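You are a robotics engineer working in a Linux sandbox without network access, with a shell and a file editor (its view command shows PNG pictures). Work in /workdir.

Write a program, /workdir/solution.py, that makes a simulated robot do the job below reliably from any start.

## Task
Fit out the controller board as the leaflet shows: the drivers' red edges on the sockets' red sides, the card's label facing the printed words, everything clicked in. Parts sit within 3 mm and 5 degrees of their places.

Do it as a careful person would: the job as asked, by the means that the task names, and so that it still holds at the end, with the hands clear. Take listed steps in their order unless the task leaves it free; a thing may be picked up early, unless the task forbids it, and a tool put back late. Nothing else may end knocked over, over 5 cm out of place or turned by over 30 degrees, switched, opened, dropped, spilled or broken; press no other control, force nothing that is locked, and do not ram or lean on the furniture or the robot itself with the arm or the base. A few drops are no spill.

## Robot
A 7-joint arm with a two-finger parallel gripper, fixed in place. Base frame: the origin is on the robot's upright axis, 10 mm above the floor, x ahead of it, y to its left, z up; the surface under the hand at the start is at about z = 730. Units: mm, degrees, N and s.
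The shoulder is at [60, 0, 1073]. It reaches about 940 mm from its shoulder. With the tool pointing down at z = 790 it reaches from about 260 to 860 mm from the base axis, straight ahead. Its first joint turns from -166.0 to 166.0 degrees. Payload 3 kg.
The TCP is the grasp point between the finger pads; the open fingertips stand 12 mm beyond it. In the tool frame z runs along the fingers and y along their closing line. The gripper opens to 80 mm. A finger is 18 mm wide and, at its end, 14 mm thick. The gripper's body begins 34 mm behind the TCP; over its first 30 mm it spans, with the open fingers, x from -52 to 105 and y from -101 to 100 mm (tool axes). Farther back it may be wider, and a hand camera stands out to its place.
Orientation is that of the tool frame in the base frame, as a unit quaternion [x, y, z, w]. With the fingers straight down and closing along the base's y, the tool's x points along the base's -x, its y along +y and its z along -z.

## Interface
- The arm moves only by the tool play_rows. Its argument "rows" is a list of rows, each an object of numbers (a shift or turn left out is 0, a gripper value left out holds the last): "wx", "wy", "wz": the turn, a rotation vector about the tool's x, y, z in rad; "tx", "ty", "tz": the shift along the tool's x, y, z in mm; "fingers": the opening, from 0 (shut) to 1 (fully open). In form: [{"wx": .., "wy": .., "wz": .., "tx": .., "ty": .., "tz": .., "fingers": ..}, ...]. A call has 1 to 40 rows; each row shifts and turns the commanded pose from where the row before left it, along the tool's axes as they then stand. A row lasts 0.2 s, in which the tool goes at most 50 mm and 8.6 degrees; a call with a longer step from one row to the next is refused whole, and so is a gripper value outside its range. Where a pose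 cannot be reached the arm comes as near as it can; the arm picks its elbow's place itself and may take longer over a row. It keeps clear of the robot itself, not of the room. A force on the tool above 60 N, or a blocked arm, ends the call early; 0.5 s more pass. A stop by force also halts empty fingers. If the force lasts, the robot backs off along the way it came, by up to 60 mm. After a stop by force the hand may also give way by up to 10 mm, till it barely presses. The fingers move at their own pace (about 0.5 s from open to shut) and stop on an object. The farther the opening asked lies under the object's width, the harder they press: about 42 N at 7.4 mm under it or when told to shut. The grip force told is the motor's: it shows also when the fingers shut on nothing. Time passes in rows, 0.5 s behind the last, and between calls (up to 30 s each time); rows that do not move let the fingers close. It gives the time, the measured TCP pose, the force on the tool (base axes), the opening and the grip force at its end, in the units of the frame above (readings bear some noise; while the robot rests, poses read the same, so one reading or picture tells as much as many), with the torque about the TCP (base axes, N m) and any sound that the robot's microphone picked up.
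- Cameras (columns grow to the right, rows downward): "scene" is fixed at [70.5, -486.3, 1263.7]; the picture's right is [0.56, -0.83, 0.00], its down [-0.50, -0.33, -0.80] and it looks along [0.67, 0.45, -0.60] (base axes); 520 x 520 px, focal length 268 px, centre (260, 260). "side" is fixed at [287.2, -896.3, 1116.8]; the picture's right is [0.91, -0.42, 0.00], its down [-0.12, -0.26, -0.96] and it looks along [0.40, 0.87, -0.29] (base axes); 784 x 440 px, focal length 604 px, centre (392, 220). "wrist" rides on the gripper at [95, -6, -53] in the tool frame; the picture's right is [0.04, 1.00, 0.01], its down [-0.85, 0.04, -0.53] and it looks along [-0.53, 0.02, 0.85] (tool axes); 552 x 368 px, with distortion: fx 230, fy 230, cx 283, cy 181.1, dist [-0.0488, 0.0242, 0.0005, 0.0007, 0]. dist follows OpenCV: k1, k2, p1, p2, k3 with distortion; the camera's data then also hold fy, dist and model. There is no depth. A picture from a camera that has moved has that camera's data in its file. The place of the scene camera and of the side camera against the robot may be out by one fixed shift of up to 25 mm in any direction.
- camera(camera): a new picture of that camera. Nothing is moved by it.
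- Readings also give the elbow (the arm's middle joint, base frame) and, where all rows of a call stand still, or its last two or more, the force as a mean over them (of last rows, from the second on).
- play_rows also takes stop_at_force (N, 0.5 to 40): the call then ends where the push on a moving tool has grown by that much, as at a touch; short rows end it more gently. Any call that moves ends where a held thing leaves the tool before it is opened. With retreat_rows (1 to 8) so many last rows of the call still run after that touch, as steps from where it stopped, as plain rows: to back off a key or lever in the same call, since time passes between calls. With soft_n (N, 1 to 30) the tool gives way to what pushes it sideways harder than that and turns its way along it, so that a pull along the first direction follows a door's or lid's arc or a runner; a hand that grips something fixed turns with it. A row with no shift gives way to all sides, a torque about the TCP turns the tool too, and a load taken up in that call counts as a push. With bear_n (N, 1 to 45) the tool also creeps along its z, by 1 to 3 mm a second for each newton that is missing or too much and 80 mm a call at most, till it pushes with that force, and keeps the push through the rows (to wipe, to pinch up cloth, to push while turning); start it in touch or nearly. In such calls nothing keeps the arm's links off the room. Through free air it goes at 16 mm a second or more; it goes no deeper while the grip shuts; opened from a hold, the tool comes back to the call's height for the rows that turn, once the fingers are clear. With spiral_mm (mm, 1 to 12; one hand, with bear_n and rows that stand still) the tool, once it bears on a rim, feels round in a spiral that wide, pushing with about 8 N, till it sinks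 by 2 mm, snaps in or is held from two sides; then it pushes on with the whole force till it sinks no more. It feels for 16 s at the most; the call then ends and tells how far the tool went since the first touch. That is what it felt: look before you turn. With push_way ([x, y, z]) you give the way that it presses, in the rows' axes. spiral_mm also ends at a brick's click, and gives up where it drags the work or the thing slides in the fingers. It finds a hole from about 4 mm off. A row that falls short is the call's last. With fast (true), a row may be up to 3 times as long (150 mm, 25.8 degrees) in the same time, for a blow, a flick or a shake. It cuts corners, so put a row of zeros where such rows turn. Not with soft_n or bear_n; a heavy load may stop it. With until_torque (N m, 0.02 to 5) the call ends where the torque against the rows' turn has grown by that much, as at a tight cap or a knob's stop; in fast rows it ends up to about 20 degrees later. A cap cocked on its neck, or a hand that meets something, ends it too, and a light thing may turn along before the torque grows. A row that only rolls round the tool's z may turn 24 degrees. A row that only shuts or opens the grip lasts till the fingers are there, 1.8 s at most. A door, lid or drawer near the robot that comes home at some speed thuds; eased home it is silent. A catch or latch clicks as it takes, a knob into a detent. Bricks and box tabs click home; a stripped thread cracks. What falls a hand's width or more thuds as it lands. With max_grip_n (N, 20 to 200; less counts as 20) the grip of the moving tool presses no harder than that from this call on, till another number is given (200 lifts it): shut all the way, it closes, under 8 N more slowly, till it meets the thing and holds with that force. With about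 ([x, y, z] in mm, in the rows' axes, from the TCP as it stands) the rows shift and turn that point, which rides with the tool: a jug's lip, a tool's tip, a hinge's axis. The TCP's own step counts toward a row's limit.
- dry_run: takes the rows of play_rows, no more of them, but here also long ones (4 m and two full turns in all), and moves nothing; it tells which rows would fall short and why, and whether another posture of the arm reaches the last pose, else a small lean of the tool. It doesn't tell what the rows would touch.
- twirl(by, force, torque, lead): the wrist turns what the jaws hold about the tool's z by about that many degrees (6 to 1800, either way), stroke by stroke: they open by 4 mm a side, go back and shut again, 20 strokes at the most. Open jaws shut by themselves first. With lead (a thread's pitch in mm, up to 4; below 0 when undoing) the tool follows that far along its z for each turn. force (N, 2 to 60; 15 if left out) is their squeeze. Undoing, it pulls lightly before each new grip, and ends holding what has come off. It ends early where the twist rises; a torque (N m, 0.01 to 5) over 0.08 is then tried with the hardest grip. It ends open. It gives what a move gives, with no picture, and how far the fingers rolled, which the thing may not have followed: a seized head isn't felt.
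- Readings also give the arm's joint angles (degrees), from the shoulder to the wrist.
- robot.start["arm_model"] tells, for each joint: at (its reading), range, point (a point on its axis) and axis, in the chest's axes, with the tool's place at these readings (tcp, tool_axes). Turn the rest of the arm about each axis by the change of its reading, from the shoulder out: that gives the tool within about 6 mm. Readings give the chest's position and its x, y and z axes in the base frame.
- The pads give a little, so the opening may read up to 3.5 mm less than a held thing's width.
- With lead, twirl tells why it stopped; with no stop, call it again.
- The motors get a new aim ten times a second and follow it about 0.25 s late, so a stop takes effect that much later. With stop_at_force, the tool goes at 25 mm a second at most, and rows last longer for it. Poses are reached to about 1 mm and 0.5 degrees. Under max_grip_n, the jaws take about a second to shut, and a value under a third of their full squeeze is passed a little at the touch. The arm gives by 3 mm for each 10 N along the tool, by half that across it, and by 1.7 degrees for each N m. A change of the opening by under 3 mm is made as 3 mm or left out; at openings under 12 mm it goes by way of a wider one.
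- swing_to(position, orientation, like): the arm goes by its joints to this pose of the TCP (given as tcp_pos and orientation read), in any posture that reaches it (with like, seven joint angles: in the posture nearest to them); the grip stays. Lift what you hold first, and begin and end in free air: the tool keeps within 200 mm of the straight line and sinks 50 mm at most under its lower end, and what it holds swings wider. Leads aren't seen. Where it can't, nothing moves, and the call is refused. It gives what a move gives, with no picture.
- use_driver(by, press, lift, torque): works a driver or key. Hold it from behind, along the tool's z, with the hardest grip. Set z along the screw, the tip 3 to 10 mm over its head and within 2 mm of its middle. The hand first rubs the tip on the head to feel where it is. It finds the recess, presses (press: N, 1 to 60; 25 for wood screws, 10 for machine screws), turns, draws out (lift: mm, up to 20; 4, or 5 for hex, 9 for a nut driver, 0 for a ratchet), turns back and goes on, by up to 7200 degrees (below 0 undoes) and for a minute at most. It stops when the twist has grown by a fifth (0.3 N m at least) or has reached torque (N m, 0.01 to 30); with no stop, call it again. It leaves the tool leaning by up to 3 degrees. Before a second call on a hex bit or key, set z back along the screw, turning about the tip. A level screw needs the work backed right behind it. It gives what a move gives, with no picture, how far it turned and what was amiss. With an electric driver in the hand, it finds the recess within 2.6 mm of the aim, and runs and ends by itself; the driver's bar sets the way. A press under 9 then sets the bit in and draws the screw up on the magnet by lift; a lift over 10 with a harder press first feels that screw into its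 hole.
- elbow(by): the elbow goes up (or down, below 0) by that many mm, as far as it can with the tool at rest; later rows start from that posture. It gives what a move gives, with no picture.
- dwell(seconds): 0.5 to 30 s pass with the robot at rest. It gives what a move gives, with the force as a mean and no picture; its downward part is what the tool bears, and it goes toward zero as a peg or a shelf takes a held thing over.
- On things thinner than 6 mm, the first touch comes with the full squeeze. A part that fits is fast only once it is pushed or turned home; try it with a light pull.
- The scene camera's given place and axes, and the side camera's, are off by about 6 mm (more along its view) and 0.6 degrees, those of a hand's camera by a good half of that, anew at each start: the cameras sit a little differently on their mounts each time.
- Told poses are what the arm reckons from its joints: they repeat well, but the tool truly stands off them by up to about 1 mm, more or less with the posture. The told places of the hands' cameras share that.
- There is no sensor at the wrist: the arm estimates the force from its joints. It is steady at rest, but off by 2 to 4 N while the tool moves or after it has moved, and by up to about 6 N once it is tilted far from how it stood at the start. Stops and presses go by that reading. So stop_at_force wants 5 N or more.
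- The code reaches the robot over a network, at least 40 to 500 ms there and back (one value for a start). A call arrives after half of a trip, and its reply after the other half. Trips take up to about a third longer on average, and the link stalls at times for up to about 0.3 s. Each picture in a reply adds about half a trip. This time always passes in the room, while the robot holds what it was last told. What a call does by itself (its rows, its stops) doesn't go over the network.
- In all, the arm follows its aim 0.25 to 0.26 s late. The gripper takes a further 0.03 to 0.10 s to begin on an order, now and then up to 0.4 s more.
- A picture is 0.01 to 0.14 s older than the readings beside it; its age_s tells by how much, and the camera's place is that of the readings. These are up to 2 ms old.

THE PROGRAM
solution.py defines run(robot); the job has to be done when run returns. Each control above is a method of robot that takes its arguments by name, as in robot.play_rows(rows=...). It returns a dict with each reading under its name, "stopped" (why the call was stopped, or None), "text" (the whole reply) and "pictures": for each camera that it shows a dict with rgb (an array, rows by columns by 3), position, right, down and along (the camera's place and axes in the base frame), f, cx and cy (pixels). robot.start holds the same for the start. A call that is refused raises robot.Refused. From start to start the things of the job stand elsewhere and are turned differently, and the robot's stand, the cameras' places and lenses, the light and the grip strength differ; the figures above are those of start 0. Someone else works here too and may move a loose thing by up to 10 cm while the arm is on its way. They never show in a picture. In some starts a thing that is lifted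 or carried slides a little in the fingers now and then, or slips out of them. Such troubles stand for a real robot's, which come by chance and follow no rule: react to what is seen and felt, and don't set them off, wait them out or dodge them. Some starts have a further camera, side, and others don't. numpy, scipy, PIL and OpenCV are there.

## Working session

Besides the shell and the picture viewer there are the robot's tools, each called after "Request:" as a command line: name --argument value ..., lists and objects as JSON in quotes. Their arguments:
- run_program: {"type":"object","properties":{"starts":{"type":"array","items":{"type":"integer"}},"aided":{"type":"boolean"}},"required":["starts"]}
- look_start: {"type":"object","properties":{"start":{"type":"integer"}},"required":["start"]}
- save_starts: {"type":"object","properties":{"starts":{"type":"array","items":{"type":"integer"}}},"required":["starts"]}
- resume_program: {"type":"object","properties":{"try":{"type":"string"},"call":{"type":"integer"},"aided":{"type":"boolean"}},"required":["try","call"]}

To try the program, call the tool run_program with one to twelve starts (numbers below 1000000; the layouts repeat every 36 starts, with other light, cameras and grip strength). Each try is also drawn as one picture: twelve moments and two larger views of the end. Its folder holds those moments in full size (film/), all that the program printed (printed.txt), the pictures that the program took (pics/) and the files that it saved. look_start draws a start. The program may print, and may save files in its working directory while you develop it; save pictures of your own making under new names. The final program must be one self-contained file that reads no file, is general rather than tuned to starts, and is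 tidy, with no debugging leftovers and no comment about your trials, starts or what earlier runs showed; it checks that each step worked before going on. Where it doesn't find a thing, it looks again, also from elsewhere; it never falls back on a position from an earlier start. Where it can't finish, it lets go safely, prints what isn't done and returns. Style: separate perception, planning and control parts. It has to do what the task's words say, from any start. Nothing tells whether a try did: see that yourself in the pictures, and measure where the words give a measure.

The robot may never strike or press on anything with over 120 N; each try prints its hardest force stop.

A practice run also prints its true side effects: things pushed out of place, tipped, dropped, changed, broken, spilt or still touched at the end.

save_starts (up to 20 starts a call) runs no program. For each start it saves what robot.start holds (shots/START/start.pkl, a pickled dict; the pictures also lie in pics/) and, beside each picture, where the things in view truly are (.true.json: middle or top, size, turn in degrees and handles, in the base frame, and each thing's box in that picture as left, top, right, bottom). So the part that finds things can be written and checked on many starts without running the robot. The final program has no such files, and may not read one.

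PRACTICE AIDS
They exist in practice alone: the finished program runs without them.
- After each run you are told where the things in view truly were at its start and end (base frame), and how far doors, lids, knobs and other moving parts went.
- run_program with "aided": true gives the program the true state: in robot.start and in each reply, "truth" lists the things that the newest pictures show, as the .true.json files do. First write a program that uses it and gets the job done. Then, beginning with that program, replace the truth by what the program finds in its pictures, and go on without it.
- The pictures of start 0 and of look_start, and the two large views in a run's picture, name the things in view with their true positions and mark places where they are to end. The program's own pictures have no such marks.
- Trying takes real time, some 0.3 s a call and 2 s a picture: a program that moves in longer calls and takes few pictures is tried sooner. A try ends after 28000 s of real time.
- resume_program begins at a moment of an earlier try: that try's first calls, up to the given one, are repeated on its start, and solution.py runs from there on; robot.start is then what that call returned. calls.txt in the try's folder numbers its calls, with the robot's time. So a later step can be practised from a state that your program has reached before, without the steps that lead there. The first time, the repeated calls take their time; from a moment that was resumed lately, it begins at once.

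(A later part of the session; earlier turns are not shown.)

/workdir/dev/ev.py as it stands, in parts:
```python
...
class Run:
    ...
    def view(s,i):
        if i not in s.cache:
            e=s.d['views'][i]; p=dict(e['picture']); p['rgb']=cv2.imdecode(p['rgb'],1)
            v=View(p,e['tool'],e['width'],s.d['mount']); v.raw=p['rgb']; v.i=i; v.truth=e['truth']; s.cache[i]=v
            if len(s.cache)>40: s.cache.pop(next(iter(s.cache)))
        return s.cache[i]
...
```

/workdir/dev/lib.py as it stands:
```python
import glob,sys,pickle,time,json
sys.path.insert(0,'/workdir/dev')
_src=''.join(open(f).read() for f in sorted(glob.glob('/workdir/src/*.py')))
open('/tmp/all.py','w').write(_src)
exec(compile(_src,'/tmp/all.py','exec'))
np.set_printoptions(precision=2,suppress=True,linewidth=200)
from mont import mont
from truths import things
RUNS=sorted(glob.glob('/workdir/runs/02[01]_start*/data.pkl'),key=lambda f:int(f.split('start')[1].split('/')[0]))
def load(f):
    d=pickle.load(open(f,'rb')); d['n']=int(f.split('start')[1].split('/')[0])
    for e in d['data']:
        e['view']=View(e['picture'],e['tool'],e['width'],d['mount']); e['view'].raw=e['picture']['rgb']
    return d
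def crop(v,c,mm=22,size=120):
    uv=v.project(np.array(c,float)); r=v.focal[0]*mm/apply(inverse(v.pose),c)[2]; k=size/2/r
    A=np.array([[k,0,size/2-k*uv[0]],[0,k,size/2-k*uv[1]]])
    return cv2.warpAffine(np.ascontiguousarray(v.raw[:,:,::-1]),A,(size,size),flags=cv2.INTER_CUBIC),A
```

```bash
cd /workdir; free -m; nproc; cat dev/ev.py; cd dev; cat > /tmp/a.py <<'E'
from ev import *
r=Run('027_start12')
ims=[r.view(i).rgb.astype(np.uint8) for i in (18,29,30,31,60,62)]
import PIL.Image as I
I.fromarray(np.vstack([np.hstack(ims[:3]),np.hstack(ims[3:])])).save('/tmp/o.png')
E
./py /tmp/a.py
```

```text
               total        used        free      shared  buff/cache   available
Mem:            3984         356        3317          13         542        3628
Swap:              0           0           0
2
from lib import *
class Run:
    def __init__(s,name):
        s.dir=glob.glob(f'/workdir/runs/{name}')[0]; s.d=d=pickle.load(open(s.dir+'/data.pkl','rb')); s.cache={}; s.events=d['events']
    def view(s,i):
        if i not in s.cache:
            e=s.d['views'][i]; p=dict(e['picture']); p['rgb']=cv2.imdecode(p['rgb'],1)
            v=View(p,e['tool'],e['width'],s.d['mount']); v.raw=p['rgb']; v.i=i; v.truth=e['truth']; s.cache[i]=v
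            if len(s.cache)>40: s.cache.pop(next(iter(s.cache)))
        return s.cache[i]
    def world(s,k):
        st=s.events[k]['state']; d=s.d
        if not hasattr(s,'w'):
            w=World.__new__(World); w.scale,w.table=d['scale'],d['table']; w.palette=Palette.__new__(Palette); vars(w.palette).update(d['palette'])
            w.kit,w.board=Thing(Shape(draw_kit(),w.scale,2.5)),Thing(Shape(draw_controller(),w.scale,2.0)); w.leaflet=Thing(Shape(draw_leaflet(),1.0,50))
            w.parts,w.seats=list_kit(w.scale); s.w=w
        w=s.w; w.kit.pose,w.board.pose,w.leaflet.pose=st['kit'],st['board'],st['leaflet']
        w.heaps=Thing(Shape(([(None,b) for b in st['heaps'][0]],[]),1.0),st['heaps'][1]) if st['heaps'] else Thing(None)
        for p,(T,r,se) in zip(w.parts,st['parts']): p.pose,p.resting,p.seated=T,r,se
        for se,i in zip(w.seats,st.get('seats',[None]*11)): se.part=None if i is None else w.parts[i]
        return w
    def ev(s,k):
        e=s.events[k]; w=s.world(k); return e,w,w.parts[e['part']],[s.view(i) for i in e.get('views',[])]
def draw(v,shape,T,mm=22,size=200,col=(0,255,0),c=None,plain=False):
    im,A=crop(v,apply(T,shape.middle) if c is None else c,mm,size)
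    if not plain:
        m=EdgeMatch(v,shape,T,1.5)
        for p in v.project(apply(T,m.points))@A[:,:2].T+A[:,2]: cv2.circle(im,tuple(np.int32(p*4)),2,col,-1,cv2.LINE_AA,2)
    return im
def grid(ims,n,f='/tmp/o.png'):
    h,w=ims[0].shape[:2]; ims=list(ims)+[np.zeros_like(ims[0])]*(-len(ims)%n)
    cv2.imwrite(f,np.vstack([np.hstack(ims[i:i+n]) for i in range(0,len(ims),n)]))
def label(im,t): cv2.putText(im,str(t),(2,12),0,0.42,(255,255,255),2); cv2.putText(im,str(t),(2,12),0,0.42,(0,0,0),1); return im
if __name__=='__main__':
    r=Run(sys.argv[1]); ims=[]; plain='-p' in sys.argv
    for k in [int(a) for a in sys.argv[2:] if a[0]!='-']:
        e,w,part,vs=r.ev(k)
        for v in vs:
            T=v.tool@e['pose'] if e['what']=='hold' else e['pose']
            ims.append(label(draw(v,part.shape,T,max(22,part.shape.radius*1.3),240,plain=plain),f'e{k} v{v.i}'))
    grid(ims,min(len(ims),6 if len(ims)>8 else 4))
def overlay(v,w,things=None,k=1.3):
    im=cv2.resize(np.ascontiguousarray(v.raw[:,:,::-1]),None,fx=k,fy=k,interpolation=cv2.INTER_CUBIC)
    for t in things or (w.kit,w.board):
        m=EdgeMatch(v,t.shape,t.pose,1.5,[(o.pose,o.shape.boxes) for o in (w.kit,w.board) if o is not t])
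        for p in (v.project(apply(t.pose,m.points))+.5)*k-.5: cv2.circle(im,tuple(np.int32(p*4)),2,(255,0,255),-1,cv2.LINE_AA,2)
    return label(im,f'v{v.i}')
def tru(v,w,name):
    return [(apply(inverse(w.kit.pose),t['centre']).round(1),round(wrap(t['yaw']-heading(w.kit.pose[:3,0])),1),t.get('size'),t.get('tilt')) for t in v.truth if name in t['name']]
```

View /tmp/o.png

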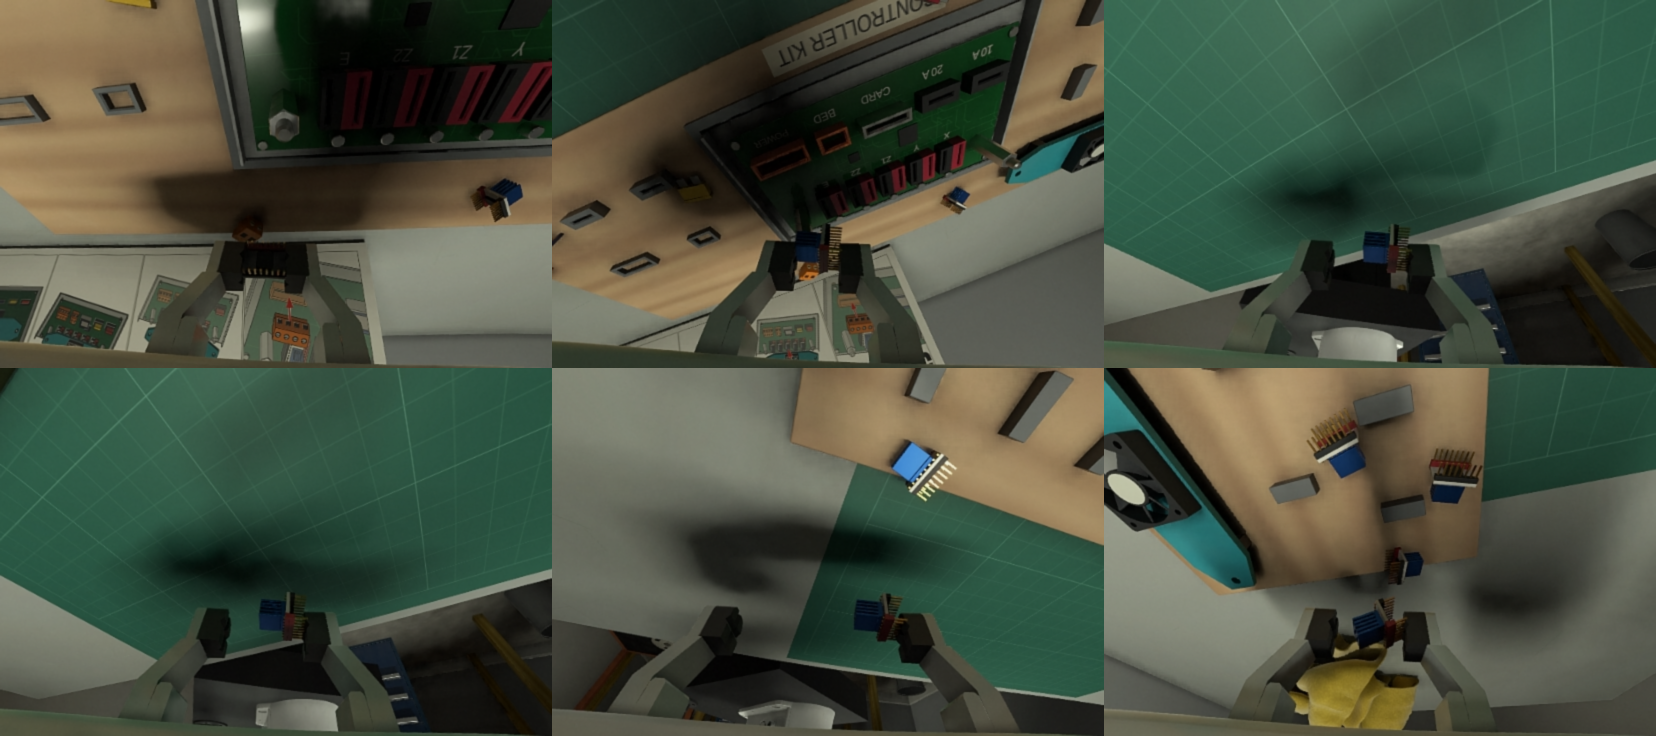

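```bash
cd /workdir; cat src/20_views.py
```

```text
# ======================================================================================
# Perception: pictures, edge fits and the kit
# ======================================================================================

def finger_boxes(opening):
    """The two fingers in the tool frame."""
    steps = (((-4, 12), 0, 14.5), ((-10, -4), 6, 20), ((-16, -10), 9, 24), ((-34, -16), 10, 27))
    return np.array([box((18, far - near), z, 0, side * (opening + near + far) / 2)
                     for side in (-1, 1) for z, near, far in steps])


@functools.lru_cache(maxsize=8)
def pixel_rays(columns, rows, fx, fy, cx, cy, *dist):
    """Each pixel's line of sight in the camera's frame."""
    flat = np.float32(np.stack(np.meshgrid((np.arange(columns) - cx) / fx, (np.arange(rows) - cy) / fy), -1))
    if any(dist):
        flat = cv2.undistortPoints(flat.reshape(-1, 1, 2), np.eye(3), np.array(dist)).reshape(flat.shape)
    return np.dstack([flat, np.ones_like(flat[..., 0])])


class View:
    """One picture with its camera; tool and opening are given for the wrist camera."""

    def __init__(self, picture, tool=None, opening=0.0, mount=np.eye(4)):
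        self.rgb = cv2.GaussianBlur(np.asarray(picture["rgb"], np.float32), (0, 0), 0.6)
        self.size = np.array(self.rgb.shape[1::-1])
        axes = np.transpose([picture[name] for name in ("right", "down", "along")])
        self.told = pose(Rotation.from_matrix(axes).as_matrix(), picture["position"])
        self.focal = np.array([picture["f"], picture.get("fy", picture["f"])])
        self.centre = np.array([picture["cx"], picture["cy"]])
        self.dist = [float(k) for k in picture.get("dist", np.zeros(5))]
        self.rays = pixel_rays(*self.size, *self.focal, *self.centre, *self.dist)
        self.tool, self.opening = tool, opening
        self.set_mount(mount)

    def set_mount(self, mount):
        self.pose = self.told @ mount
        self.eye = self.pose[:3, 3]
        self.clear = np.ones(self.rgb.shape[:2], bool)
        if self.tool is not None:
            self.clear = ~self.cover(self.tool, finger_boxes(self.opening), 0.8)
        self.clear[[0, 1, -2, -1]] = self.clear[:, [0, 1, -2, -1]] = False

    def in_tool_frame(self):
        view = copy.copy(self)
        view.pose = inverse(self.tool) @ self.pose
        view.eye = view.pose[:3, 3]
        return view

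    def lens(self, q):
        """Pixels of points given in the camera's frame."""
        k1, k2, p1, p2, k3 = self.dist
        depth = np.maximum(q[..., 2], 1.0)
        x, y = q[..., 0] / depth, q[..., 1] / depth
        x, y = np.clip(x, -8, 8), np.clip(y, -8, 8)
        r = np.minimum(x * x + y * y, 3.5)
        bulge = 1 + r * (k1 + r * (k2 + r * k3))
        return np.stack([x * bulge + 2 * p1 * x * y + p2 * (r + 2 * x * x),
                         y * bulge + 2 * p2 * x * y + p1 * (r + 2 * y * y)], -1) * self.focal + self.centre

    def project(self, points):
        return self.lens(apply(inverse(self.pose), points))

    def pixel(self, uv):
        """Index (rows, columns) of the nearest pixels; points outside land on the picture's border."""
        uv = np.clip(np.rint(uv), 0, self.size - 1).astype(int)
        return uv[..., 1], uv[..., 0]

    def sees(self, points):
        return self.clear[self.pixel(self.project(points))]

    def cover(self, T, boxes, grow=0.0):
        """Mask of the pixels that the boxes cover."""
        mask = np.zeros(self.rgb.shape[:2], bool)
        camera = inverse(T) @ self.pose
        q = apply(inverse(camera), corners(boxes + [[-grow], [grow]]))
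        uv, ahead = self.lens(q), q[..., 2:] > 5
        spare = 1 + 0.04 * np.ptp(uv, axis=1).max(1, keepdims=True) + 1e5 * ~ahead.all(1)
        low, high = np.clip([uv.min(1) - spare, uv.max(1) + spare + 1], 0, self.size).astype(int)
        for i in np.flatnonzero((high > low).all(1) & ahead.any((1, 2))):
            window = np.s_[low[i, 1]:high[i, 1], low[i, 0]:high[i, 0]]
            mask[window] |= blocked(camera[:3, 3], cv2.transform(self.rays[window], camera[:3, :3]), boxes[[i]], -grow)
        return mask

    def cut_out(self, point, radius, cell):
        """The picture round a point, as a plain camera aimed at it would show it with cell mm to a pixel."""
        half, along = int(radius / cell), unit(point - self.eye)
        right = unit(np.cross(self.pose[:3, 1], along))
        down, focal = np.cross(along, right), round(np.linalg.norm(point - self.eye) / cell)
        u = np.arange(-half, half + 1)[:, None] / focal
        uv = self.project(self.eye + 100 * (along + u * right + u[:, None] * down))
        cut = View(dict(rgb=self.sample(uv), position=self.eye, right=right, down=down, along=along,
                        f=focal, cx=half, cy=half))
        cut.clear &= self.clear[self.pixel(uv)]
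        return cut

    def sample(self, uv, image=None, smooth=cv2.INTER_LINEAR):
        uv = uv.astype(np.float32)
        return cv2.remap(self.rgb if image is None else image, uv[..., 0], uv[..., 1], smooth,
                         borderMode=cv2.BORDER_REPLICATE)


class EdgeMatch:
    """Where the picture has an edge beside each visible edge point of a shape posed at T."""

    def __init__(self, view, shape, T, reach, others=()):
        self.view = view
        world = apply(T, shape.edge_points)
        uv = view.project(world)
        keep = np.flatnonzero(view.clear[view.pixel(uv)])
        keep = keep[~hidden(world[keep], view.eye, ((T, shape.boxes), *others))]
        self.points, uv = shape.edge_points[keep], uv[keep]
        along = unit(view.project(apply(T, self.points + 0.1 * shape.edge_ways[keep])) - uv)
        self.across = along[:, ::-1] * [1, -1]
        self.found, self.weight = uv, np.zeros(len(uv))
        if len(uv) > 2:
            offset, strength = self.search(uv, along, reach)
            self.found = uv + offset[:, None] * self.across
            self.weight = np.clip((strength - 1.5) / 8, 0, 1) * np.where(self.crowded(uv, along), 0.15, 1)

    def search(self, uv, along, reach):
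        steps = np.arange(-reach - 1, reach + 1.01, 0.5)
        line = uv[:, None] + steps[:, None] * self.across[:, None]
        profile = np.mean([self.view.sample(line + side * along[:, None], smooth=cv2.INTER_CUBIC)
                           for side in (-1, 0, 1)], 0)
        slope = np.linalg.norm(profile[:, 2:] - profile[:, :-2], axis=-1)
        a, b, c, steps = slope[:, :-2], slope[:, 1:-1], slope[:, 2:], steps[2:-2]
        peaks = np.where((b >= a) & (b > c), b * np.exp(-1.5 * (steps / reach) ** 2), 0)
        best = np.arange(len(uv)), peaks.argmax(1)
        a, b, c = a[best], b[best], c[best]
        fine = np.clip(0.25 * (a - c) / np.minimum(a - 2 * b + c, -1e-6), -0.5, 0.5)
        return steps[best[1]] + fine, np.where(peaks[best] > 0, b, 0)

    def crowded(self, uv, along):
        """Points with another, parallel edge too near to tell the two apart."""
        i, j = cKDTree(uv).query_pairs(3.2, output_type="ndarray").T
        apart = np.abs(((uv[i] - uv[j]) * self.across[i]).sum(1))
        near = (apart > 0.5) & (apart < 2.6) & (np.abs((along[i] * along[j]).sum(1)) > 0.95)
        return np.isin(np.arange(len(uv)), np.r_[i[near], j[near]])

    def error(self, in_camera):
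        return ((self.view.lens(apply(in_camera, self.points)) - self.found) * self.across).sum(1)

    def share(self, T, within=0.8):
        """The share of the edge points that have an edge right at them."""
        on_edge = (np.abs(self.error(inverse(self.view.pose) @ T)) < within) & (self.weight > 0.02)
        return on_edge.sum() / max(len(on_edge), 20)


def adjust(matches, placing, x, sigma, softness, rounds=1):
    """Robust least squares on edge matches. placing(x) gives each match's pose in its camera; x ~ 0 +- sigma."""
    def errors(values):
        return np.concatenate([match.error(T) for match, T in zip(matches, placing(values))])

    weight, prior = np.concatenate([match.weight for match in matches]), np.asarray(sigma, float) ** -2
    for _ in range(rounds):
        error, step = errors(x), np.zeros(len(x))
        slopes = np.transpose([(errors(x + 1e-5 * d) - error) / 1e-5 for d in np.eye(len(x))])
        for _ in range(6):
            w = weight / (1 + ((error + slopes @ step) / softness) ** 2)
            step = -np.linalg.solve(slopes.T @ (slopes * w[:, None]) + np.diag(prior), slopes.T @ (w * error) + prior * x)
        x = x + step
    return x


def fit_edges(views, shape, T, reaches, sigma, axes=np.eye(3), others=()):
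    """Refine a pose on the pictures' edges; sigma is the doubt in mm and degrees along and about the given axes."""
    pivot = pose(axes, apply(T, shape.middle))
    sigma = np.maximum(np.r_[sigma[:3], np.radians(sigma[3:])], 1e-5)
    x = np.zeros(6)

    def moved(values):
        return pivot @ twist(values) @ inverse(pivot) @ T

    for reach in reaches:
        matches = [EdgeMatch(view, shape, moved(x), reach, others) for view in views]
        x = adjust(matches, lambda values: [inverse(view.pose) @ moved(values) for view in views], x, sigma, 0.25 * reach)
    return moved(x), np.mean([match.share(moved(x)) for match in matches])


def edge_maps(view):
    """For eight directions, how clearly each pixel lies on an edge that runs across that direction."""
    level = np.log(view.rgb + 25)
    du, dv = (cv2.Sobel(level, cv2.CV_32F, *order, scale=1 / 8) for order in ((1, 0), (0, 1)))
    steep = np.sqrt((du * du + dv * dv).sum(-1))
    maps = []
    for a in np.arange(8) * np.pi / 8:
        across = ((du * np.float32(np.cos(a)) + dv * np.float32(np.sin(a))) ** 2).sum(-1) / (steep ** 2 + 1e-6)
        strength = across ** 3 * steep / (steep + 0.08)
        maps.append(strength - cv2.GaussianBlur(strength, (0, 0), 3))
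    return np.array(maps) * view.clear


def find_slide(views, things, point, leeway, others=()):
    """The level move that best lays the things' edges round a point onto the pictures' edges, and how well it does."""
    points = np.vstack([apply(thing.pose, thing.shape.edge_points) for thing in things])
    ways = np.vstack([thing.shape.edge_ways @ thing.pose[:3, :3].T for thing in things])
    weights = np.exp(-0.5 * ((points - point) ** 2).sum(1) / 90 ** 2)
    solids = [(thing.pose, thing.shape.boxes) for thing in things] + list(others)
    shifts, yaws = floor_grid((leeway, leeway), 0.6).reshape(-1, 3), np.arange(-leeway, leeway + 1) * 0.3
    score, total = np.zeros((len(yaws), len(shifts))), 0
    for view in views:
        seen = np.flatnonzero(view.sees(points) & (weights > 0.15))
        seen = seen[~hidden(points[seen], view.eye, solids)]
        seen = seen[::len(seen) // 500 + 1]
        maps, uv = edge_maps(view), view.project(points[seen])
        along = view.project(points[seen] + 0.1 * ways[seen]) - uv
        across = np.rint(np.arctan2(along[:, 0], -along[:, 1]) * 8 / np.pi).astype(int) % 8
        moves = np.einsum("sk,kpc->spc", shifts[:, :2], [view.project(points[seen] + way) - uv for way in (EX, EY)])
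        for k, yaw in enumerate(yaws):
            turned = view.project(point + apply(turn(EZ, yaw), points[seen] - point))
            score[k] += maps[(across, *view.pixel(turned + moves))] @ weights[seen]
        total += weights[seen].sum()
    score = score / (total + 100) - 0.0007 * np.linalg.norm(shifts, axis=1) - 0.003 * np.abs(yaws)[:, None]
    k, i = np.unravel_index(score.argmax(), score.shape)
    return shift(point + shifts[i]) @ turn(EZ, yaws[k]) @ shift(-point), score[k, i]


def hues(rgb):
    """Two hue channels and a weak brightness channel; a colour cast only adds a constant to them."""
    level = np.log(np.asarray(rgb, np.float32) + 8)
    return np.stack([level[..., 0] - level[..., 1], level[..., 1] - level[..., 2], 0.3 * level.mean(-1)], -1)


def floor_grid(half, cell):
    xs, ys = (cell * np.arange(-int(h / cell), int(h / cell) + 1) for h in half)
    return np.stack(np.broadcast_arrays(xs, ys[:, None], 0.0), -1)


def kit_from_above(half, cell):
    grid = floor_grid(half, cell)[..., :2]
    image = np.full(grid.shape[:2] + (3,), COLOURS["table"], np.float32)
    for material, b in [("mat", box((440, 200), (0, 0), -70, -180))] + draw_kit()[0] + draw_controller()[0]:
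        if material:
            image[((grid >= b[0, :2]) & (grid <= b[1, :2])).all(-1)] = COLOURS[material]
    return cv2.GaussianBlur(hues(image), (0, 0), 0.8)


def match_kit(view, guess, half, leeway, cell, yaws, scales):
    """Slide a drawing of the kit over the picture as seen from above. Gives likeness, pose and scale."""
    templates = [kit_from_above(half, cell / scale) for scale in scales]
    grid = floor_grid(np.add(half, leeway), cell)
    best = (-1.0, guess, 1.0)
    for yaw in yaws:
        frame = guess @ turn(EZ, yaw)
        uv = view.project(apply(frame, grid))
        image, seen = hues(view.sample(uv)), view.clear[view.pixel(uv)]
        if seen.sum() < 100:
            continue
        image[~seen] = np.median(image[seen], axis=0)
        image[::2, ::2] += 0.05
        for scale, template in zip(scales, templates):
            _, likeness, _, (u, v) = cv2.minMaxLoc(cv2.matchTemplate(image, template, cv2.TM_CCOEFF_NORMED))
            if likeness > best[0]:
                best = (likeness, frame @ shift(grid[v + template.shape[0] // 2, u + template.shape[1] // 2]), scale)
    return best


def spot_kit(view, around):
    """The kit's rough pose from one far picture, with its likeness."""
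    return match_kit(view, shift(around), (340, 160), 650, 6, np.arange(0, 360, 6), [0.97])[:2]


def spot_controller(view, guess, scale, leeway):
    """The controller's pose and apparent scale in one near picture, with the share of its edges found."""
    lift = shift(0, 0, 13)
    _, T, scale = match_kit(view, guess @ lift, (125, 78), leeway, 1.5, np.arange(-8, 9, 2) * leeway / 60,
                            scale * (1 + np.arange(-5, 6) * leeway / 2400))
    shape = Shape(draw_controller(), scale, 2.5)
    T, share = fit_edges([view], shape, T @ inverse(lift), (6, 4, 3, 2, 1.5), (8, 8, 15, 0.3, 0.3, 3))
    return share, T, scale


def meeting_point(origins, ways):
    flat = np.eye(3) - unit(ways)[:, :, None] * unit(ways)[:, None]
    return np.linalg.solve(flat.sum(0), np.einsum("nij,nj->i", flat, origins))


def calibrate(views, spots):
    """The controller's pose, the kit's scale and the wrist camera's true seat, from views all round."""
    nominal = Shape(draw_controller(), 1.0, 2.5)
    eyes = np.array([view.eye for view in views])
    start = pose(turn(EZ, heading(spots[0][1][:3, 0]))[:3, :3],
                 meeting_point(eyes, [T[:3, 3] for _, T, _ in spots] - eyes))

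    def scaled(T, scale):
        return T @ np.diag([scale, scale, scale, 1])

    def unpack(x):
        return start @ twist([*x[:3], 0, 0, x[3]]), 1 + x[4], twist(x[5:11])

    def placing(x):
        T, scale, mount = unpack(x)
        return [inverse(view.told @ mount @ twist(wobble)) @ scaled(T, scale)
                for view, wobble in zip(views, x[11:].reshape(-1, 6))]

    sigma = [30, 30, 30, 0.1, 0.2] + [3] * 3 + [0.007] * 3 + ([0.1] * 3 + [0.0004] * 3) * len(views)
    matches = [EdgeMatch(view, nominal, scaled(T, scale), 1.5) for view, (_, T, scale) in zip(views, spots)]
    x = adjust(matches, placing, np.zeros(len(sigma)), sigma, 30, rounds=2)
    for reach in (2, 1.5):
        matches = [EdgeMatch(view, nominal, view.pose @ T, reach) for view, T in zip(views, placing(x))]
        x = adjust(matches, placing, x, sigma, 0.25 * reach)
    return unpack(x)
```

```bash
cd /workdir; W=150 dev/lg 027_start3 248 290; echo ...;  W=150 dev/lg 027_start3 471 503
```

```text
[613 1338s] FIT the yellow fuse
[617 1346s] follow [117, 118] True [-1.1 0.7] 0.08 sc 0.17 sh 0.81
[617 1346s] search fusey ev 91 v [117, 118] at [-84.6 -94.8 -6. ] tilt 88 m 2.06 c 0.77 p 0.76 e 0.81 rest T [0. 0.7 0.5] tilt 88
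[617 1346s] plan fusey ev 92 lay tilt -0 yaw 172 m 0.71 bite 0.65 w 17.7 open 30.7 0.3s
[625 1364s] creep 2.7 xy [-0. 0.2] tilt -0 F [0.8 0.4 1.9]
[626 1365s] grip 16.4
[629 1369s] hold fusey ev 93 v [119] d [ 2.8 0.2 -0.5] rot -5.4 c 0.68 e 0.65 [ 3. -1. -5.] T [-0. 0.5 0.1] tilt 88 
[632 1378s] creep 0.7 xy [0.5 0.1] tilt -0 F [1. 0. 1.1]
[638 1388s] search fusey ev 94 v [120, 121] at [ -3.2 -205.4 -6. ] tilt 88 m 2.12 c 0.81 p 0.79 e 0.82 rest T [0.6 0.4 0.6] tilt 88
[638 1388s] plan fusey ev 95 stand tilt -48 yaw 64 m 0.15 bite 0.18 w 17.7 open 30.7 0.2s
[640 1394s] swing_to [] F [0.8, 0.9, 0.8] w 31.3 q [-24 16 -3 135 -45 39 -47]
[646 1404s] creep 2.2 xy [ 0.5 -0.1] tilt -48 F [1.9 0.5 1.2]
[647 1406s] grip 16.4
[652 1416s] follow [122, 123] True [ 0. -1.2] 0.02 sc 0.11 sh 0.57
[652 1416s] hold fusey ev 96 v [122, 123] d [-0.4 -0.1 0. ] rot -1.1 c 0.07 e 0.72 [ 0. -1. 0.] T [0. 0.2 1.7] tilt 40 
[654 1422s] swing_to [] F [-0.3, 0.5, -1.6] w 16.4 q [ -49 39 9 101 64 25 -105]
[662 1434s] creep 4.8 xy [-0.7 0.2] tilt 40 F [ 0. 0.7 -0.8]
[670 1445s] creep 5.4 xy [0.6 0. ] tilt 40 F [ 0.9 0.3 -0.8]
[678 1456s] creep 0.7 xy [ 0.3 -0. ] tilt 40 F [-0.6 -0.2 -0.1]
[684 1467s] follow [124, 125] True [0.3 0.2] -0.15 sc 0.14 sh 0.79
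[684 1467s] search fusey ev 97 v [124, 125] at [190.9 -38.2 10.2] tilt 0 m 1.83 c 0.88 p 0.00 e 0.64 rest T [ 0.8 -0.1 0.8] tilt 0
[684 1467s] plan fusey ev 98 seat tilt -0 yaw 94 m 1.00 bite 1.00 w 4.6 open 15.6 0.0s
[690 1479s] creep -0.1 xy [ 0.1 -0.2] tilt -0 F [0.8 0.1 1.3]
[691 1481s] grip 3.6
[696 1490s] follow [126, 127] True [0.1 0.1] 0.03 sc 0.17 sh 0.78
[696 1490s] hold fusey ev 99 v [126, 127] d [ 0.8 0. -0.4] rot 1.0 c 0.25 e 0.55 [1. 0. 0.] T [0.3 0.7 0.7] tilt 1 
[702 1502s] touch r6 F [1.0, 1.5, 2.6] w 3.6 q [ -20 34 -2 115 3 30 -119]
[702 1502s] lower 7.9 xy [ 0.3 -0.7] tilt 0 F [1. 1.5 2.6]
[704 1505s] press 5 False h 6.2 F [-2.1 0.5 6.1]
[708 1513s] press 21 False h 5.6 F [-4.1 0.6 21.4]
[715 1523s] touch r6 F [0.1, 0.3, 2.3] w 3.4 q [ -20 34 -2 115 2 30 -119]
[715 1523s] lower 8.2 xy [0.6 0.3] tilt 0 F [0.1 0.3 2.3]
[716 1525s] press 5 False h 6.2 F [-0.6 1. 5.2]
[721 1534s] press 21 False h 6.0 F [-4.6 3.1 24.3]
[728 1544s] touch r7 F [1.2, 0.1, 1.5] w 3.4 q [ -20 34 -2 115 2 30 -119]
[728 1544s] lower 7.2 xy [ 0.4 -0.2] tilt 0 F [1.2 0.1 1.5]
[730 1548s] press 5 False h 6.2 F [-2.2 0.5 9. ]
[734 1556s] press 21 False h 6.2 F [-3.4 1.9 23.8]
[741 1566s] touch r8 F [0.5, 1.1, 0.9] w 3.6 q [ -21 34 -2 115 2 30 -119]
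[741 1566s] lower 7.2 xy [0.4 0.4] tilt 0 F [0.5 1.1 0.9]
[743 1570s] press 5 False h 6.2 F [-1.6 1.6 8.6]
[748 1579s] press 21 False h 6.3 F [-3.9 2. 22.9]
[755 1590s] touch r7 F [-0.1, 0.8, 1.8] w 3.6 q [ -21 34 -1 115 2 30 -119]
...
[1302 2615s] FIT the two-way plug
[1306 2624s] follow [187, 188] True [-0.7 1.3] -0.02 sc 0.14 sh 0.85
[1306 2624s] search plug2 ev 144 v [187, 188] at [-140.2 135. -2. ] tilt 90 m 1.68 c 0.75 p 0.23 e 0.75 rest T [0.3 0.3 1.5] tilt 90
[1306 2624s] plan plug2 ev 145 lay tilt -0 yaw -27 m 0.30 bite 0.63 w 20.4 open 33.4 0.3s
[1312 2639s] creep -0.2 xy [-0.1 0.3] tilt -0 F [ 0.8 -0.2 1.6]
[1313 2641s] grip 11.5
[1314 2642s] PRINT the two-way plug: the fingers did not close on the part as planned; trying again.
[1319 2653s] follow [189, 190] True [-1.2 -0.1] 0.11 sc 0.14 sh 0.88
[1319 2653s] search plug2 ev 146 v [189, 190] at [-136.2 135.7 -2.1] tilt 90 m 1.76 c 0.78 p 0.25 e 0.79 rest T [0.2 0.3 1.5] tilt 90
[1319 2653s] plan plug2 ev 147 lay tilt -0 yaw -28 m 0.29 bite 0.62 w 20.4 open 33.4 0.3s
[1325 2668s] creep 0.0 xy [-0.3 -0.2] tilt -0 F [0.7 1. 1. ]
[1326 2669s] grip 11.5
[1327 2670s] PRINT the two-way plug: the fingers did not close on the part as planned; trying again.
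[1332 2681s] follow [191, 192] True [0.1 0.1] -0.01 sc 0.13 sh 0.88
[1332 2681s] search plug2 ev 148 v [191, 192] at [-131.9 135. -2.1] tilt 90 m 1.69 c 0.76 p 0.25 e 0.76 rest T [0.9 0.1 1.5] tilt 90
[1332 2681s] plan plug2 ev 149 lay tilt -0 yaw -27 m 0.29 bite 0.62 w 20.4 open 33.4 0.3s
[1336 2694s] creep -0.2 xy [-0. 0.] tilt -0 F [ 0.5 -1. 0.4]
[1337 2695s] grip 11.5
[1338 2697s] PRINT the two-way plug: the fingers did not close on the part as planned; trying again.
[1343 2708s] follow [193, 194] True [-6.5 0.7] 0.76 sc 0.13 sh 0.87
[1343 2708s] search plug2 ev 150 v [193, 194] at [-126.5 140.4 -2.3] tilt 90 m 1.70 c 0.78 p 0.25 e 0.78 rest T [ 0.4 -0.2 1.3] tilt 90
[1343 2708s] plan plug2 ev 151 lay tilt -0 yaw -28 m 0.25 bite 0.56 w 20.4 open 33.4 0.3s
[1348 2721s] creep -0.3 xy [-0.6 0.4] tilt -0 F [1.3 1.1 1. ]
[1349 2723s] grip 11.5
[1350 2724s] PRINT the two-way plug: the fingers did not close on the part as planned; trying again.
[1355 2735s] follow [195, 196] True [-0.1 0.2] -0.00 sc 0.13 sh 0.84
[1355 2735s] search plug2 ev 152 v [195, 196] at [-123.2 138.7 -2.2] tilt 90 m 1.71 c 0.77 p 0.26 e 0.78 rest T [0.9 0.6 1.3] tilt 90
[1355 2735s] plan plug2 ev 153 lay tilt -0 yaw -28 m 0.26 bite 0.58 w 20.4 open 33.4 0.3s
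[1361 2750s] creep 0.0 xy [-0.3 0.5] tilt -0 F [0.9 1.4 0.3]
[1362 2752s] grip 11.5
[1363 2753s] PRINT the two-way plug: the fingers did not close on the part as planned; trying again.
[1368 2764s] follow [197, 198] True [ 0.2 -0. ] 0.00 sc 0.14 sh 0.86
[1368 2764s] search plug2 ev 154 v [197, 198] at [-119.4 137.3 -1.5] tilt 90 m 1.24 c 0.72 p -0.02 e 0.51 rest T [ 1. -0.4 2.1] tilt 90
```

```bash
cd /workdir; W=150 dev/lg 027_start15 | grep  "SEARCH\|plug\|FIT" | head -60
```

```text
[29 51s] SEARCH ['driver', 'driver', 'driver', 'driver', 'driver', 'fuser', 'fusey', 'card', 'plug2', 'plug4', 'fan']
[41 79s] search plug4 ev 6 v [4, 9, 13, 3] at [136. -95.5 1.8] tilt 90 m 1.53 c 0.72 p 0.04 e 0.79 free T [-0. -0.1 0.7] tilt 90
[41 79s] search plug2 ev 7 v [6, 2, 11, 12] at [ 45.9 145.8 1.6] tilt 180 m 1.36 c 0.44 p 0.03 e 0.81 rest T [-0.1 1. 0.5] tilt 180
[41 79s] search plug2 ev 8 v [5, 3, 9, 15] at [-137.1 -42. 6.5] tilt 103 m -0.16 c -0.31 p 0.04 e 0.37 free T [-261.2 -23.2 5.4] tilt 180
[41 79s] search plug2 ev 9 v [5, 15, 9, 10] at [-189.2 -40.9 -1.5] tilt 90 m 0.21 c -0.23 p -0.03 e 0.59 rest T [-300.1 11.4 -2.6] tilt 180
[41 79s] search plug2 ev 10 v [5, 10, 15, 9] at [-176.1 9.5 -14.4] tilt 29 m -0.41 c 0.00 p 0.01 e 0.00 free T [-257.5 41.3 -15.5] tilt 180
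[41 79s] search plug2 ev 11 v [12, 4, 13, 11] at [266.7 66. -1.5] tilt 90 m 0.14 c -0.26 p -0.00 e 0.53 rest T [204.2 38.1 -2.5] tilt 90
[41 79s] FIT driver 1
[120 260s] FIT driver 2
[213 427s] FIT driver 3
[264 529s] FIT driver 4
[414 819s] FIT driver 5
[510 1014s] SEARCH ['driver']
[591 1186s] FIT the red fuse
[682 1356s] FIT the yellow fuse
[770 1516s] FIT the card
[806 1590s] FIT the two-way plug
[810 1601s] search plug2 ev 121 v [152, 153] at [ 45.7 143.4 1.8] tilt 180 m 1.18 c 0.42 p 0.04 e 0.73 rest T [-0.1 0.9 0.8] tilt 180
[810 1601s] search plug2 ev 122 v [153, 152] at [ 46.1 136.7 1.5] tilt 62 m 0.74 c 0.34 p 0.06 e 0.39 free T [-4.1 -4.5 0.4] tilt 180
[810 1601s] search plug2 ev 123 v [153, 152] at [71.5 60.8 -5.1] tilt 130 m 0.09 c -0.14 p 0.00 e 0.65 free T [-34. -78.8 -6.1] tilt 180
[814 1614s] search plug2 ev 124 v [152, 153, 154, 155] at [ 45.8 143.5 1.9] tilt 180 m 1.20 c 0.43 p 0.04 e 0.74 rest T [-0. 0.9 0.8] tilt 180
[814 1614s] search plug2 ev 125 v [154, 152, 155, 153] at [ 46.7 140.2 2.3] tilt 103 m 0.85 c 0.33 p -0.03 e 0.57 free T [-1.4 -2.1 1.2] tilt 180
[814 1614s] search plug2 ev 126 v [154, 152, 155, 153] at [68.3 59.1 -7.1] tilt 133 m 0.06 c -0.33 p 0.00 e 0.82 free T [-37.5 -78. -8.1] tilt 180
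[814 1614s] SEARCH ['plug2']
[826 1648s] search plug2 ev 127 v [157, 158, 156, 160] at [ 45.4 143.1 1.5] tilt 180 m 1.27 c 0.38 p -0.00 e 0.79 rest T [-0.2 0.8 0.4] tilt 180
[826 1648s] search plug2 ev 128 v [157, 158, 156, 160] at [ 5.3 136.9 35.4] tilt 42 m -0.43 c -0.31 p 0.01 e 0.30 free T [-34.8 22. 34.3] tilt 180
[826 1648s] search plug2 ev 129 v [157, 158, 160, 156] at [ 47.6 96.8 -11.1] tilt 169 m -0.59 c -0.52 p 0.00 e 0.35 free T [-28.4 -36. -12.2] tilt 180
[826 1648s] search plug2 ev 130 v [159, 160, 158, 157] at [134.3 -97.6 -1.3] tilt 90 m 0.25 c -0.04 p -0.05 e 0.57 rest T [0.9 0.6 1.6] tilt 90
[826 1648s] search plug2 ev 131 v [157, 158, 156, 160] at [ 16.5 100.8 -12.1] tilt 175 m -0.42 c 0.00 p 0.00 e 0.00 free T [-49.5 -12.8 -13.2] tilt 18
[830 1664s] search plug2 ev 132 v [162, 163] at [ 45.6 143.4 1.8] tilt 180 m 1.13 c 0.38 p 0.04 e 0.71 rest T [-0.2 0.7 0.7] tilt 180
[830 1664s] search plug2 ev 133 v [163, 162] at [ 45.6 143.4 1.8] tilt 180 m 1.15 c 0.40 p 0.04 e 0.71 rest T [-0.2 0.7 0.7] tilt 180
[830 1664s] search plug2 ev 134 v [163, 162] at [67.4 56.8 -6.7] tilt 124 m 0.12 c -0.14 p 0.00 e 0.68 free T [-39.7 -79.3 -7.8] tilt 180
[834 1673s] search plug2 ev 135 v [162, 163, 164, 165] at [ 45.6 143.4 1.8] tilt 180 m 1.14 c 0.40 p 0.04 e 0.71 rest T [-0.2 0.8 0.7] tilt 180
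[834 1673s] search plug2 ev 136 v [162, 164, 163, 165] at [ 45.6 143.4 1.7] tilt 180 m 1.16 c 0.43 p 0.04 e 0.70 rest T [-0.2 0.7 0.6] tilt 180
[834 1673s] search plug2 ev 137 v [163, 162, 164, 165] at [78.1 68.3 15.1] tilt 47 m 0.15 c -0.25 p 0.07 e 0.45 free T [-24.1 -77.5 14. ] tilt 180
[862 1733s] search plug2 ev 138 v [170, 169, 157, 175] at [ 44.8 143. 1.8] tilt 180 m 1.31 c 0.38 p 0.02 e 0.82 rest T [-0.3 0.6 0.7] tilt 180
[862 1733s] search plug2 ev 139 v [172, 174, 159, 160] at [173.5 -74.6 -7.1] tilt 147 m -0.16 c -0.23 p 0.01 e 0.54 free T [45.6 -7.5 -4.2] tilt 90
[862 1733s] search plug2 ev 140 v [172, 174, 175, 159] at [133.6 -91.5 1.9] tilt 180 m 0.11 c -0.06 p -0.05 e 0.48 rest T [4.2 5.5 4.8] tilt 90
[862 1733s] search plug2 ev 141 v [167, 169, 168, 175] at [-139.2 91.2 -9. ] tilt 163 m -0.36 c -0.05 p -0.00 e 0.12 free T [-174.1 80.5 -10.1] tilt 1
[862 1733s] search plug2 ev 142 v [169, 168, 156, 157] at [-160.1 112.1 -8.4] tilt 38 m -0.16 c -0.29 p 0.19 e 0.47 free T [-176.4 110. -9.5] tilt 180
[866 1752s] search plug2 ev 143 v [177, 178] at [ 45.8 143.3 1.9] tilt 180 m 1.11 c 0.37 p 0.04 e 0.69 rest T [-0.2 0.6 0.9] tilt 180
[866 1752s] search plug2 ev 144 v [178, 177] at [ 45.8 143.3 2. ] tilt 180 m 1.12 c 0.39 p 0.04 e 0.68 rest T [-0.2 0.6 0.9] tilt 180
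[866 1752s] search plug2 ev 145 v [178, 177] at [147.6 21.7 5.8] tilt 127 m -0.08 c -0.47 p -0.02 e 0.65 free T [87.7 83. 8.7] tilt 90
[870 1761s] search plug2 ev 146 v [177, 178, 179, 180] at [ 45.8 143.4 2. ] tilt 180 m 1.12 c 0.38 p 0.04 e 0.70 rest T [-0.1 0.6 0.9] tilt 180
[870 1761s] search plug2 ev 147 v [178, 177, 179, 180] at [ 45.8 143.4 2. ] tilt 180 m 1.12 c 0.38 p 0.04 e 0.70 rest T [-0.1 0.6 0.9] tilt 180
[870 1761s] search plug2 ev 148 v [178, 177, 179, 180] at [149. 20.3 4.9] tilt 126 m -0.04 c -0.41 p -0.01 e 0.61 free T [87.8 80.9 7.8] tilt 90
[870 1761s] SEARCH ['plug2']
[882 1793s] search plug2 ev 149 v [182, 183, 181, 185] at [ 45.5 142.9 1.6] tilt 180 m 1.28 c 0.41 p -0.00 e 0.77 rest T [-0.1 0.3 0.5] tilt 180
[882 1793s] search plug2 ev 150 v [182, 183, 185, 181] at [ 44.2 95.6 -12.9] tilt 169 m -0.42 c 0.00 p 0.00 e 0.00 free T [-31.6 -35. -13.9] tilt 180
[882 1793s] search plug2 ev 151 v [182, 183, 181, 185] at [ 2.1 100.4 -16.7] tilt 173 m -0.42 c 0.00 p 0.00 e 0.00 free T [-60.6 -4.1 -17.8] tilt 180
[882 1793s] search plug2 ev 152 v [184, 185, 183, 182] at [132. -96.3 -0. ] tilt 171 m 0.29 c -0.05 p -0.01 e 0.69 free T [0.2 2.9 2.9] tilt 90
[882 1793s] search plug2 ev 153 v [184, 185, 183, 182] at [132.9 -94.3 1.8] tilt 180 m 0.31 c -0.05 p -0.00 e 0.61 rest T [2.3 3.8 4.7] tilt 90
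[886 1808s] search plug2 ev 154 v [187, 188] at [ 45.6 143.3 1.7] tilt 180 m 1.14 c 0.38 p 0.04 e 0.72 rest T [-0.1 0.6 0.7] tilt 180
[886 1808s] search plug2 ev 155 v [188, 187] at [ 45.6 143.4 1.9] tilt 180 m 1.13 c 0.37 p 0.04 e 0.71 rest T [-0.1 0.6 0.8] tilt 180
[886 1808s] search plug2 ev 156 v [188, 187] at [91.5 41.9 7.1] tilt 112 m -0.01 c -0.17 p 0.01 e 0.40 free T [ -30.9 -106.4 6. ] tilt 180
[890 1816s] search plug2 ev 157 v [187, 188, 189, 190] at [ 45.7 143.4 1.8] tilt 180 m 1.14 c 0.39 p 0.04 e 0.71 rest T [-0. 0.7 0.8] tilt 180
[890 1816s] search plug2 ev 158 v [188, 187, 189, 190] at [ 45.7 143.4 1.8] tilt 180 m 1.14 c 0.38 p 0.04 e 0.71 rest T [-0. 0.7 0.8] tilt 180
[890 1816s] search plug2 ev 159 v [188, 187, 189, 190] at [143.9 29.2 13.1] tilt 118 m -0.07 c -0.58 p 0.01 e 0.51 free T [89.9 91.1 16. ] tilt 90
[912 1866s] search plug2 ev 160 v [195, 194, 182, 200] at [ 44.9 142.8 1.9] tilt 180 m 1.27 c 0.37 p 0.02 e 0.79 rest T [-0.4 0.6 0.8] tilt 180
[912 1866s] search plug2 ev 161 v [197, 199, 184, 185] at [169.8 -80.5 -9.1] tilt 87 m -0.24 c -0.23 p -0.03 e 0.45 free T [38.9 -9.4 -6.2] tilt 90
```

```bash
cd /workdir; W=130 dev/lg 027_start3 290 446 | grep -v "touch r\|lower\|press 5 " | head -70; cd dev; ./py ev.py 027_start15 121 124 -p; cp /tmp/o.png /tmp/o1.png; ./py ev.py 027_start3 144 146 148 -p; python -c "
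import cv2,numpy as np
a,b=cv2.imread('/tmp/o1.png'),cv2.imread('/tmp/o.png'); cv2.imwrite('/tmp/o.png',np.vstack([a,b]))"
```

```text
[761 1601s] press 21 False h 6.2 F [-4. 2. 21.8]
[773 1622s] press 21 False h 6.0 F [-4.3 0.8 22.5]
[789 1650s] press 21 False h -0.3 F [-5. 2.2 22.5]
[797 1664s] press 50 False h -0.4 F [-6.8 1.9 51.7]
[804 1677s] follow [128, 129] True [ 8.7 -4.1] -0.40 sc 0.08 sh 0.55
[804 1677s] refine fusey ev 100 v [128, 129] at [-33.2 -26.8 22.1] tilt 7 m 0.04 c -0.56 p 0.01 e 0.38 free T [ 1.9 -29.7 2.7] til
[804 1677s] off [ 0.1 -0.4 2.3] 7.4
[808 1685s] follow [130, 131] True [0.2 0. ] 0.35 sc 0.18 sh 0.79
[808 1685s] search fusey ev 101 v [130, 131] at [-36.6 -29.6 0.1] tilt 87 m -0.15 c -0.41 p -0.00 e 0.38 rest T [ -0.9 -26.6 -19.4
[808 1685s] search fusey ev 102 v [131, 130] at [-43. -99.1 -6.3] tilt 88 m 1.99 c 0.80 p 0.64 e 0.77 rest T [1.3 0.2 0.3] tilt 88
[812 1696s] follow [130, 131, 132, 133] True [-0.8 1. ] -0.01 sc 0.14 sh 0.75
[812 1696s] search fusey ev 103 v [130, 131, 132, 133] at [-41.7 -98.3 -6.2] tilt 88 m 2.06 c 0.80 p 0.70 e 0.81 rest T [ 1.4 -0. 
[812 1696s] plan fusey ev 104 lay tilt -0 yaw 28 m 0.26 bite 0.30 w 17.7 open 26.7 0.3s
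[820 1712s] creep 2.5 xy [-0.1 -0.4] tilt -0 F [0.3 0.2 1.6]
[821 1713s] grip 15.3
[824 1717s] hold fusey ev 105 v [134] d [ 0.9 -0.2 -0.2] rot -5.7 c 0.54 e 0.49 [ 1. 0. -5.] T [1.1 0.7 1.3] tilt 88 
[827 1724s] creep 0.1 xy [ 0.2 -0.3] tilt 0 F [-0.2 1. 0.8]
[833 1734s] search fusey ev 106 v [135, 136] at [ -6.9 -214.3 -6.4] tilt 88 m 2.15 c 0.79 p 0.80 e 0.86 rest T [ 0.6 -0.1 0.2] til
[833 1734s] plan fusey ev 107 stand tilt -48 yaw 65 m 0.09 bite 0.13 w 17.7 open 30.7 0.2s
[835 1741s] swing_to [] F [1.2, -0.3, -0.3] w 31.3 q [-22 13 -3 140 -54 42 -39]
[843 1753s] creep 2.4 xy [-0.1 -0.2] tilt -48 F [ 0.9 -0.9 0.2]
[844 1755s] grip 16.4
[849 1764s] follow [137, 138] True [ 0.4 -1.3] -0.02 sc 0.12 sh 0.63
[849 1764s] hold fusey ev 108 v [137, 138] d [-1. -0.2 0.1] rot -1.2 c 0.44 e 0.72 [-1. 0. 0.] T [ 0.7 -0.3 1. ] tilt 40 
[851 1771s] swing_to [] F [0.2, 0.3, -0.1] w 16.4 q [ -49 40 8 99 66 26 -105]
[859 1783s] creep 1.0 xy [ 0.1 -0.1] tilt 41 F [-0.5 1.2 -1. ]
[865 1795s] follow [139, 140] True [0.8 0.1] -0.01 sc 0.14 sh 0.77
[865 1795s] search fusey ev 109 v [139, 140] at [191. -38.3 10.3] tilt 0 m 1.85 c 0.88 p 0.00 e 0.66 rest T [ 1.1 -0.3 0.9] tilt 0
[865 1795s] plan fusey ev 110 seat tilt -0 yaw 93 m 1.00 bite 1.00 w 4.6 open 15.6 0.0s
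[871 1807s] creep 0.1 xy [-0.1 0.2] tilt -0 F [0. 1.1 1.2]
[872 1809s] grip 3.6
[877 1818s] follow [141, 142] True [-0.1 0.2] 0.09 sc 0.17 sh 0.81
[877 1818s] hold fusey ev 111 v [141, 142] d [-0.5 0. 0.5] rot 1.4 c 0.25 e 0.65 [0. 1. 0.] T [1. 0.7 0.7] tilt 1 
[890 1842s] press 21 False h 5.8 F [-4.5 1. 23.4]
[904 1865s] press 21 False h 6.3 F [-4.2 0.2 24.8]
[917 1886s] press 21 False h 6.3 F [-4.7 1.6 23.6]
[930 1908s] press 21 False h 0.3 F [-2.6 3. 22.1]
[940 1926s] press 50 False h -0.3 F [-5.2 2.8 50.5]
[947 1938s] follow [143, 144] True [ 7.2 -2.5] -0.10 sc 0.14 sh 0.69
[947 1938s] refine fusey ev 112 v [143, 144] at [-33.3 -26.9 21.9] tilt 9 m 0.05 c -0.56 p -0.00 e 0.40 free T [ 2.6 -29.2 2.5] ti
[947 1938s] off [-0.1 -0.6 2.1] 9.0
[951 1946s] follow [145, 146] True [-0.3 0.1] 0.03 sc 0.17 sh 0.79
[951 1946s] search fusey ev 113 v [145, 146] at [-27.9 -23.1 0.1] tilt 87 m -0.20 c -0.16 p 0.00 e 0.07 rest T [ 6.5 -34.2 -19.4] 
[951 1946s] search fusey ev 114 v [146, 145] at [-31.6 -74.1 2.1] tilt 88 m 2.03 c 0.79 p 0.61 e 0.84 rest T [0.4 0.4 0.7] tilt 88
[955 1956s] follow [145, 146, 147, 148] True [-0.8 0.7] 0.01 sc 0.14 sh 0.73
[955 1956s] search fusey ev 115 v [145, 146, 147, 148] at [-30.6 -73.3 2.2] tilt 88 m 2.02 c 0.80 p 0.67 e 0.79 rest T [0.5 0.3 0.
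[955 1956s] plan fusey ev 116 lay tilt -0 yaw 9 m 0.41 bite 0.44 w 17.7 open 26.7 0.3s
[963 1972s] creep 2.6 xy [ 0.1 -0.2] tilt -0 F [0.7 0.5 1.4]
[964 1974s] grip 16.4
[967 1977s] hold fusey ev 117 v [149] d [ 0.7 -0.1 -0.1] rot -4.6 c 0.58 e 0.64 [ 1. 0. -5.] T [0.6 0.6 1.4] tilt 88 
[970 1985s] creep 0.5 xy [0.2 0.1] tilt -0 F [0.7 0.3 2. ]
[976 1994s] search fusey ev 118 v [150, 151] at [ -10.2 -222.1 -6.1] tilt 88 m 2.15 c 0.80 p 0.79 e 0.86 rest T [ 0.9 -0.1 0.5] ti
[976 1994s] plan fusey ev 119 stand tilt -48 yaw 64 m 0.13 bite 0.16 w 17.7 open 30.7 0.2s
[978 2001s] swing_to [] F [0.4, 0.5, 0.6] w 31.3 q [-23 12 -3 142 -46 37 -44]
[984 2011s] creep 2.4 xy [-0.1 -0.1] tilt -48 F [2.6 0.3 1.3]
[985 2012s] grip 16.4
[990 2021s] follow [152, 153] True [ 0.4 -0.9] -0.03 sc 0.13 sh 0.70
[990 2021s] hold fusey ev 120 v [152, 153] d [ 0.2 0.1 -0.5] rot -0.4 c 0.47 e 0.79 [0. 0. 0.] T [ 0.7 -0.1 0.7] tilt 40 
[998 2036s] creep 1.2 xy [-0.3 0.1] tilt 40 F [ 0. 0.2 -0.1]
[1002 2043s] swing_to [] F [0.1, -0.7, -2.6] w 27.4 q [ -48 41 8 97 61 26 -101]
[1006 2051s] follow [154, 155] True [ 0.5 -0. ] -0.02 sc 0.14 sh 0.78
[1006 2051s] search fusey ev 121 v [154, 155] at [190.1 -38.1 10.1] tilt 0 m 1.85 c 0.89 p 0.00 e 0.64 rest T [1.2 0.1 0.7] tilt 0
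[1006 2051s] plan fusey ev 122 seat tilt -0 yaw 94 m 1.00 bite 1.00 w 4.6 open 15.6 0.0s
[1010 2061s] creep -0.0 xy [-0.5 -0.1] tilt -0 F [1.1 0.6 1.1]
[1011 2062s] grip 3.6
[1016 2071s] follow [156, 157] True [0.1 0.3] 0.13 sc 0.17 sh 0.79
[1016 2071s] hold fusey ev 123 v [156, 157] d [ 0.5 -0. -0.4] rot 1.7 c 0.20 e 0.43 [1. 0. 0.] T [0.9 0.6 0.4] tilt 0 
[1029 2095s] press 21 False h 5.6 F [-4.9 1.5 22.6]
[1042 2117s] press 21 False h 5.9 F [-4.3 2.2 21.4]
[1053 2136s] press 21 False h 6.1 F [-4.5 2.4 23.1]
```

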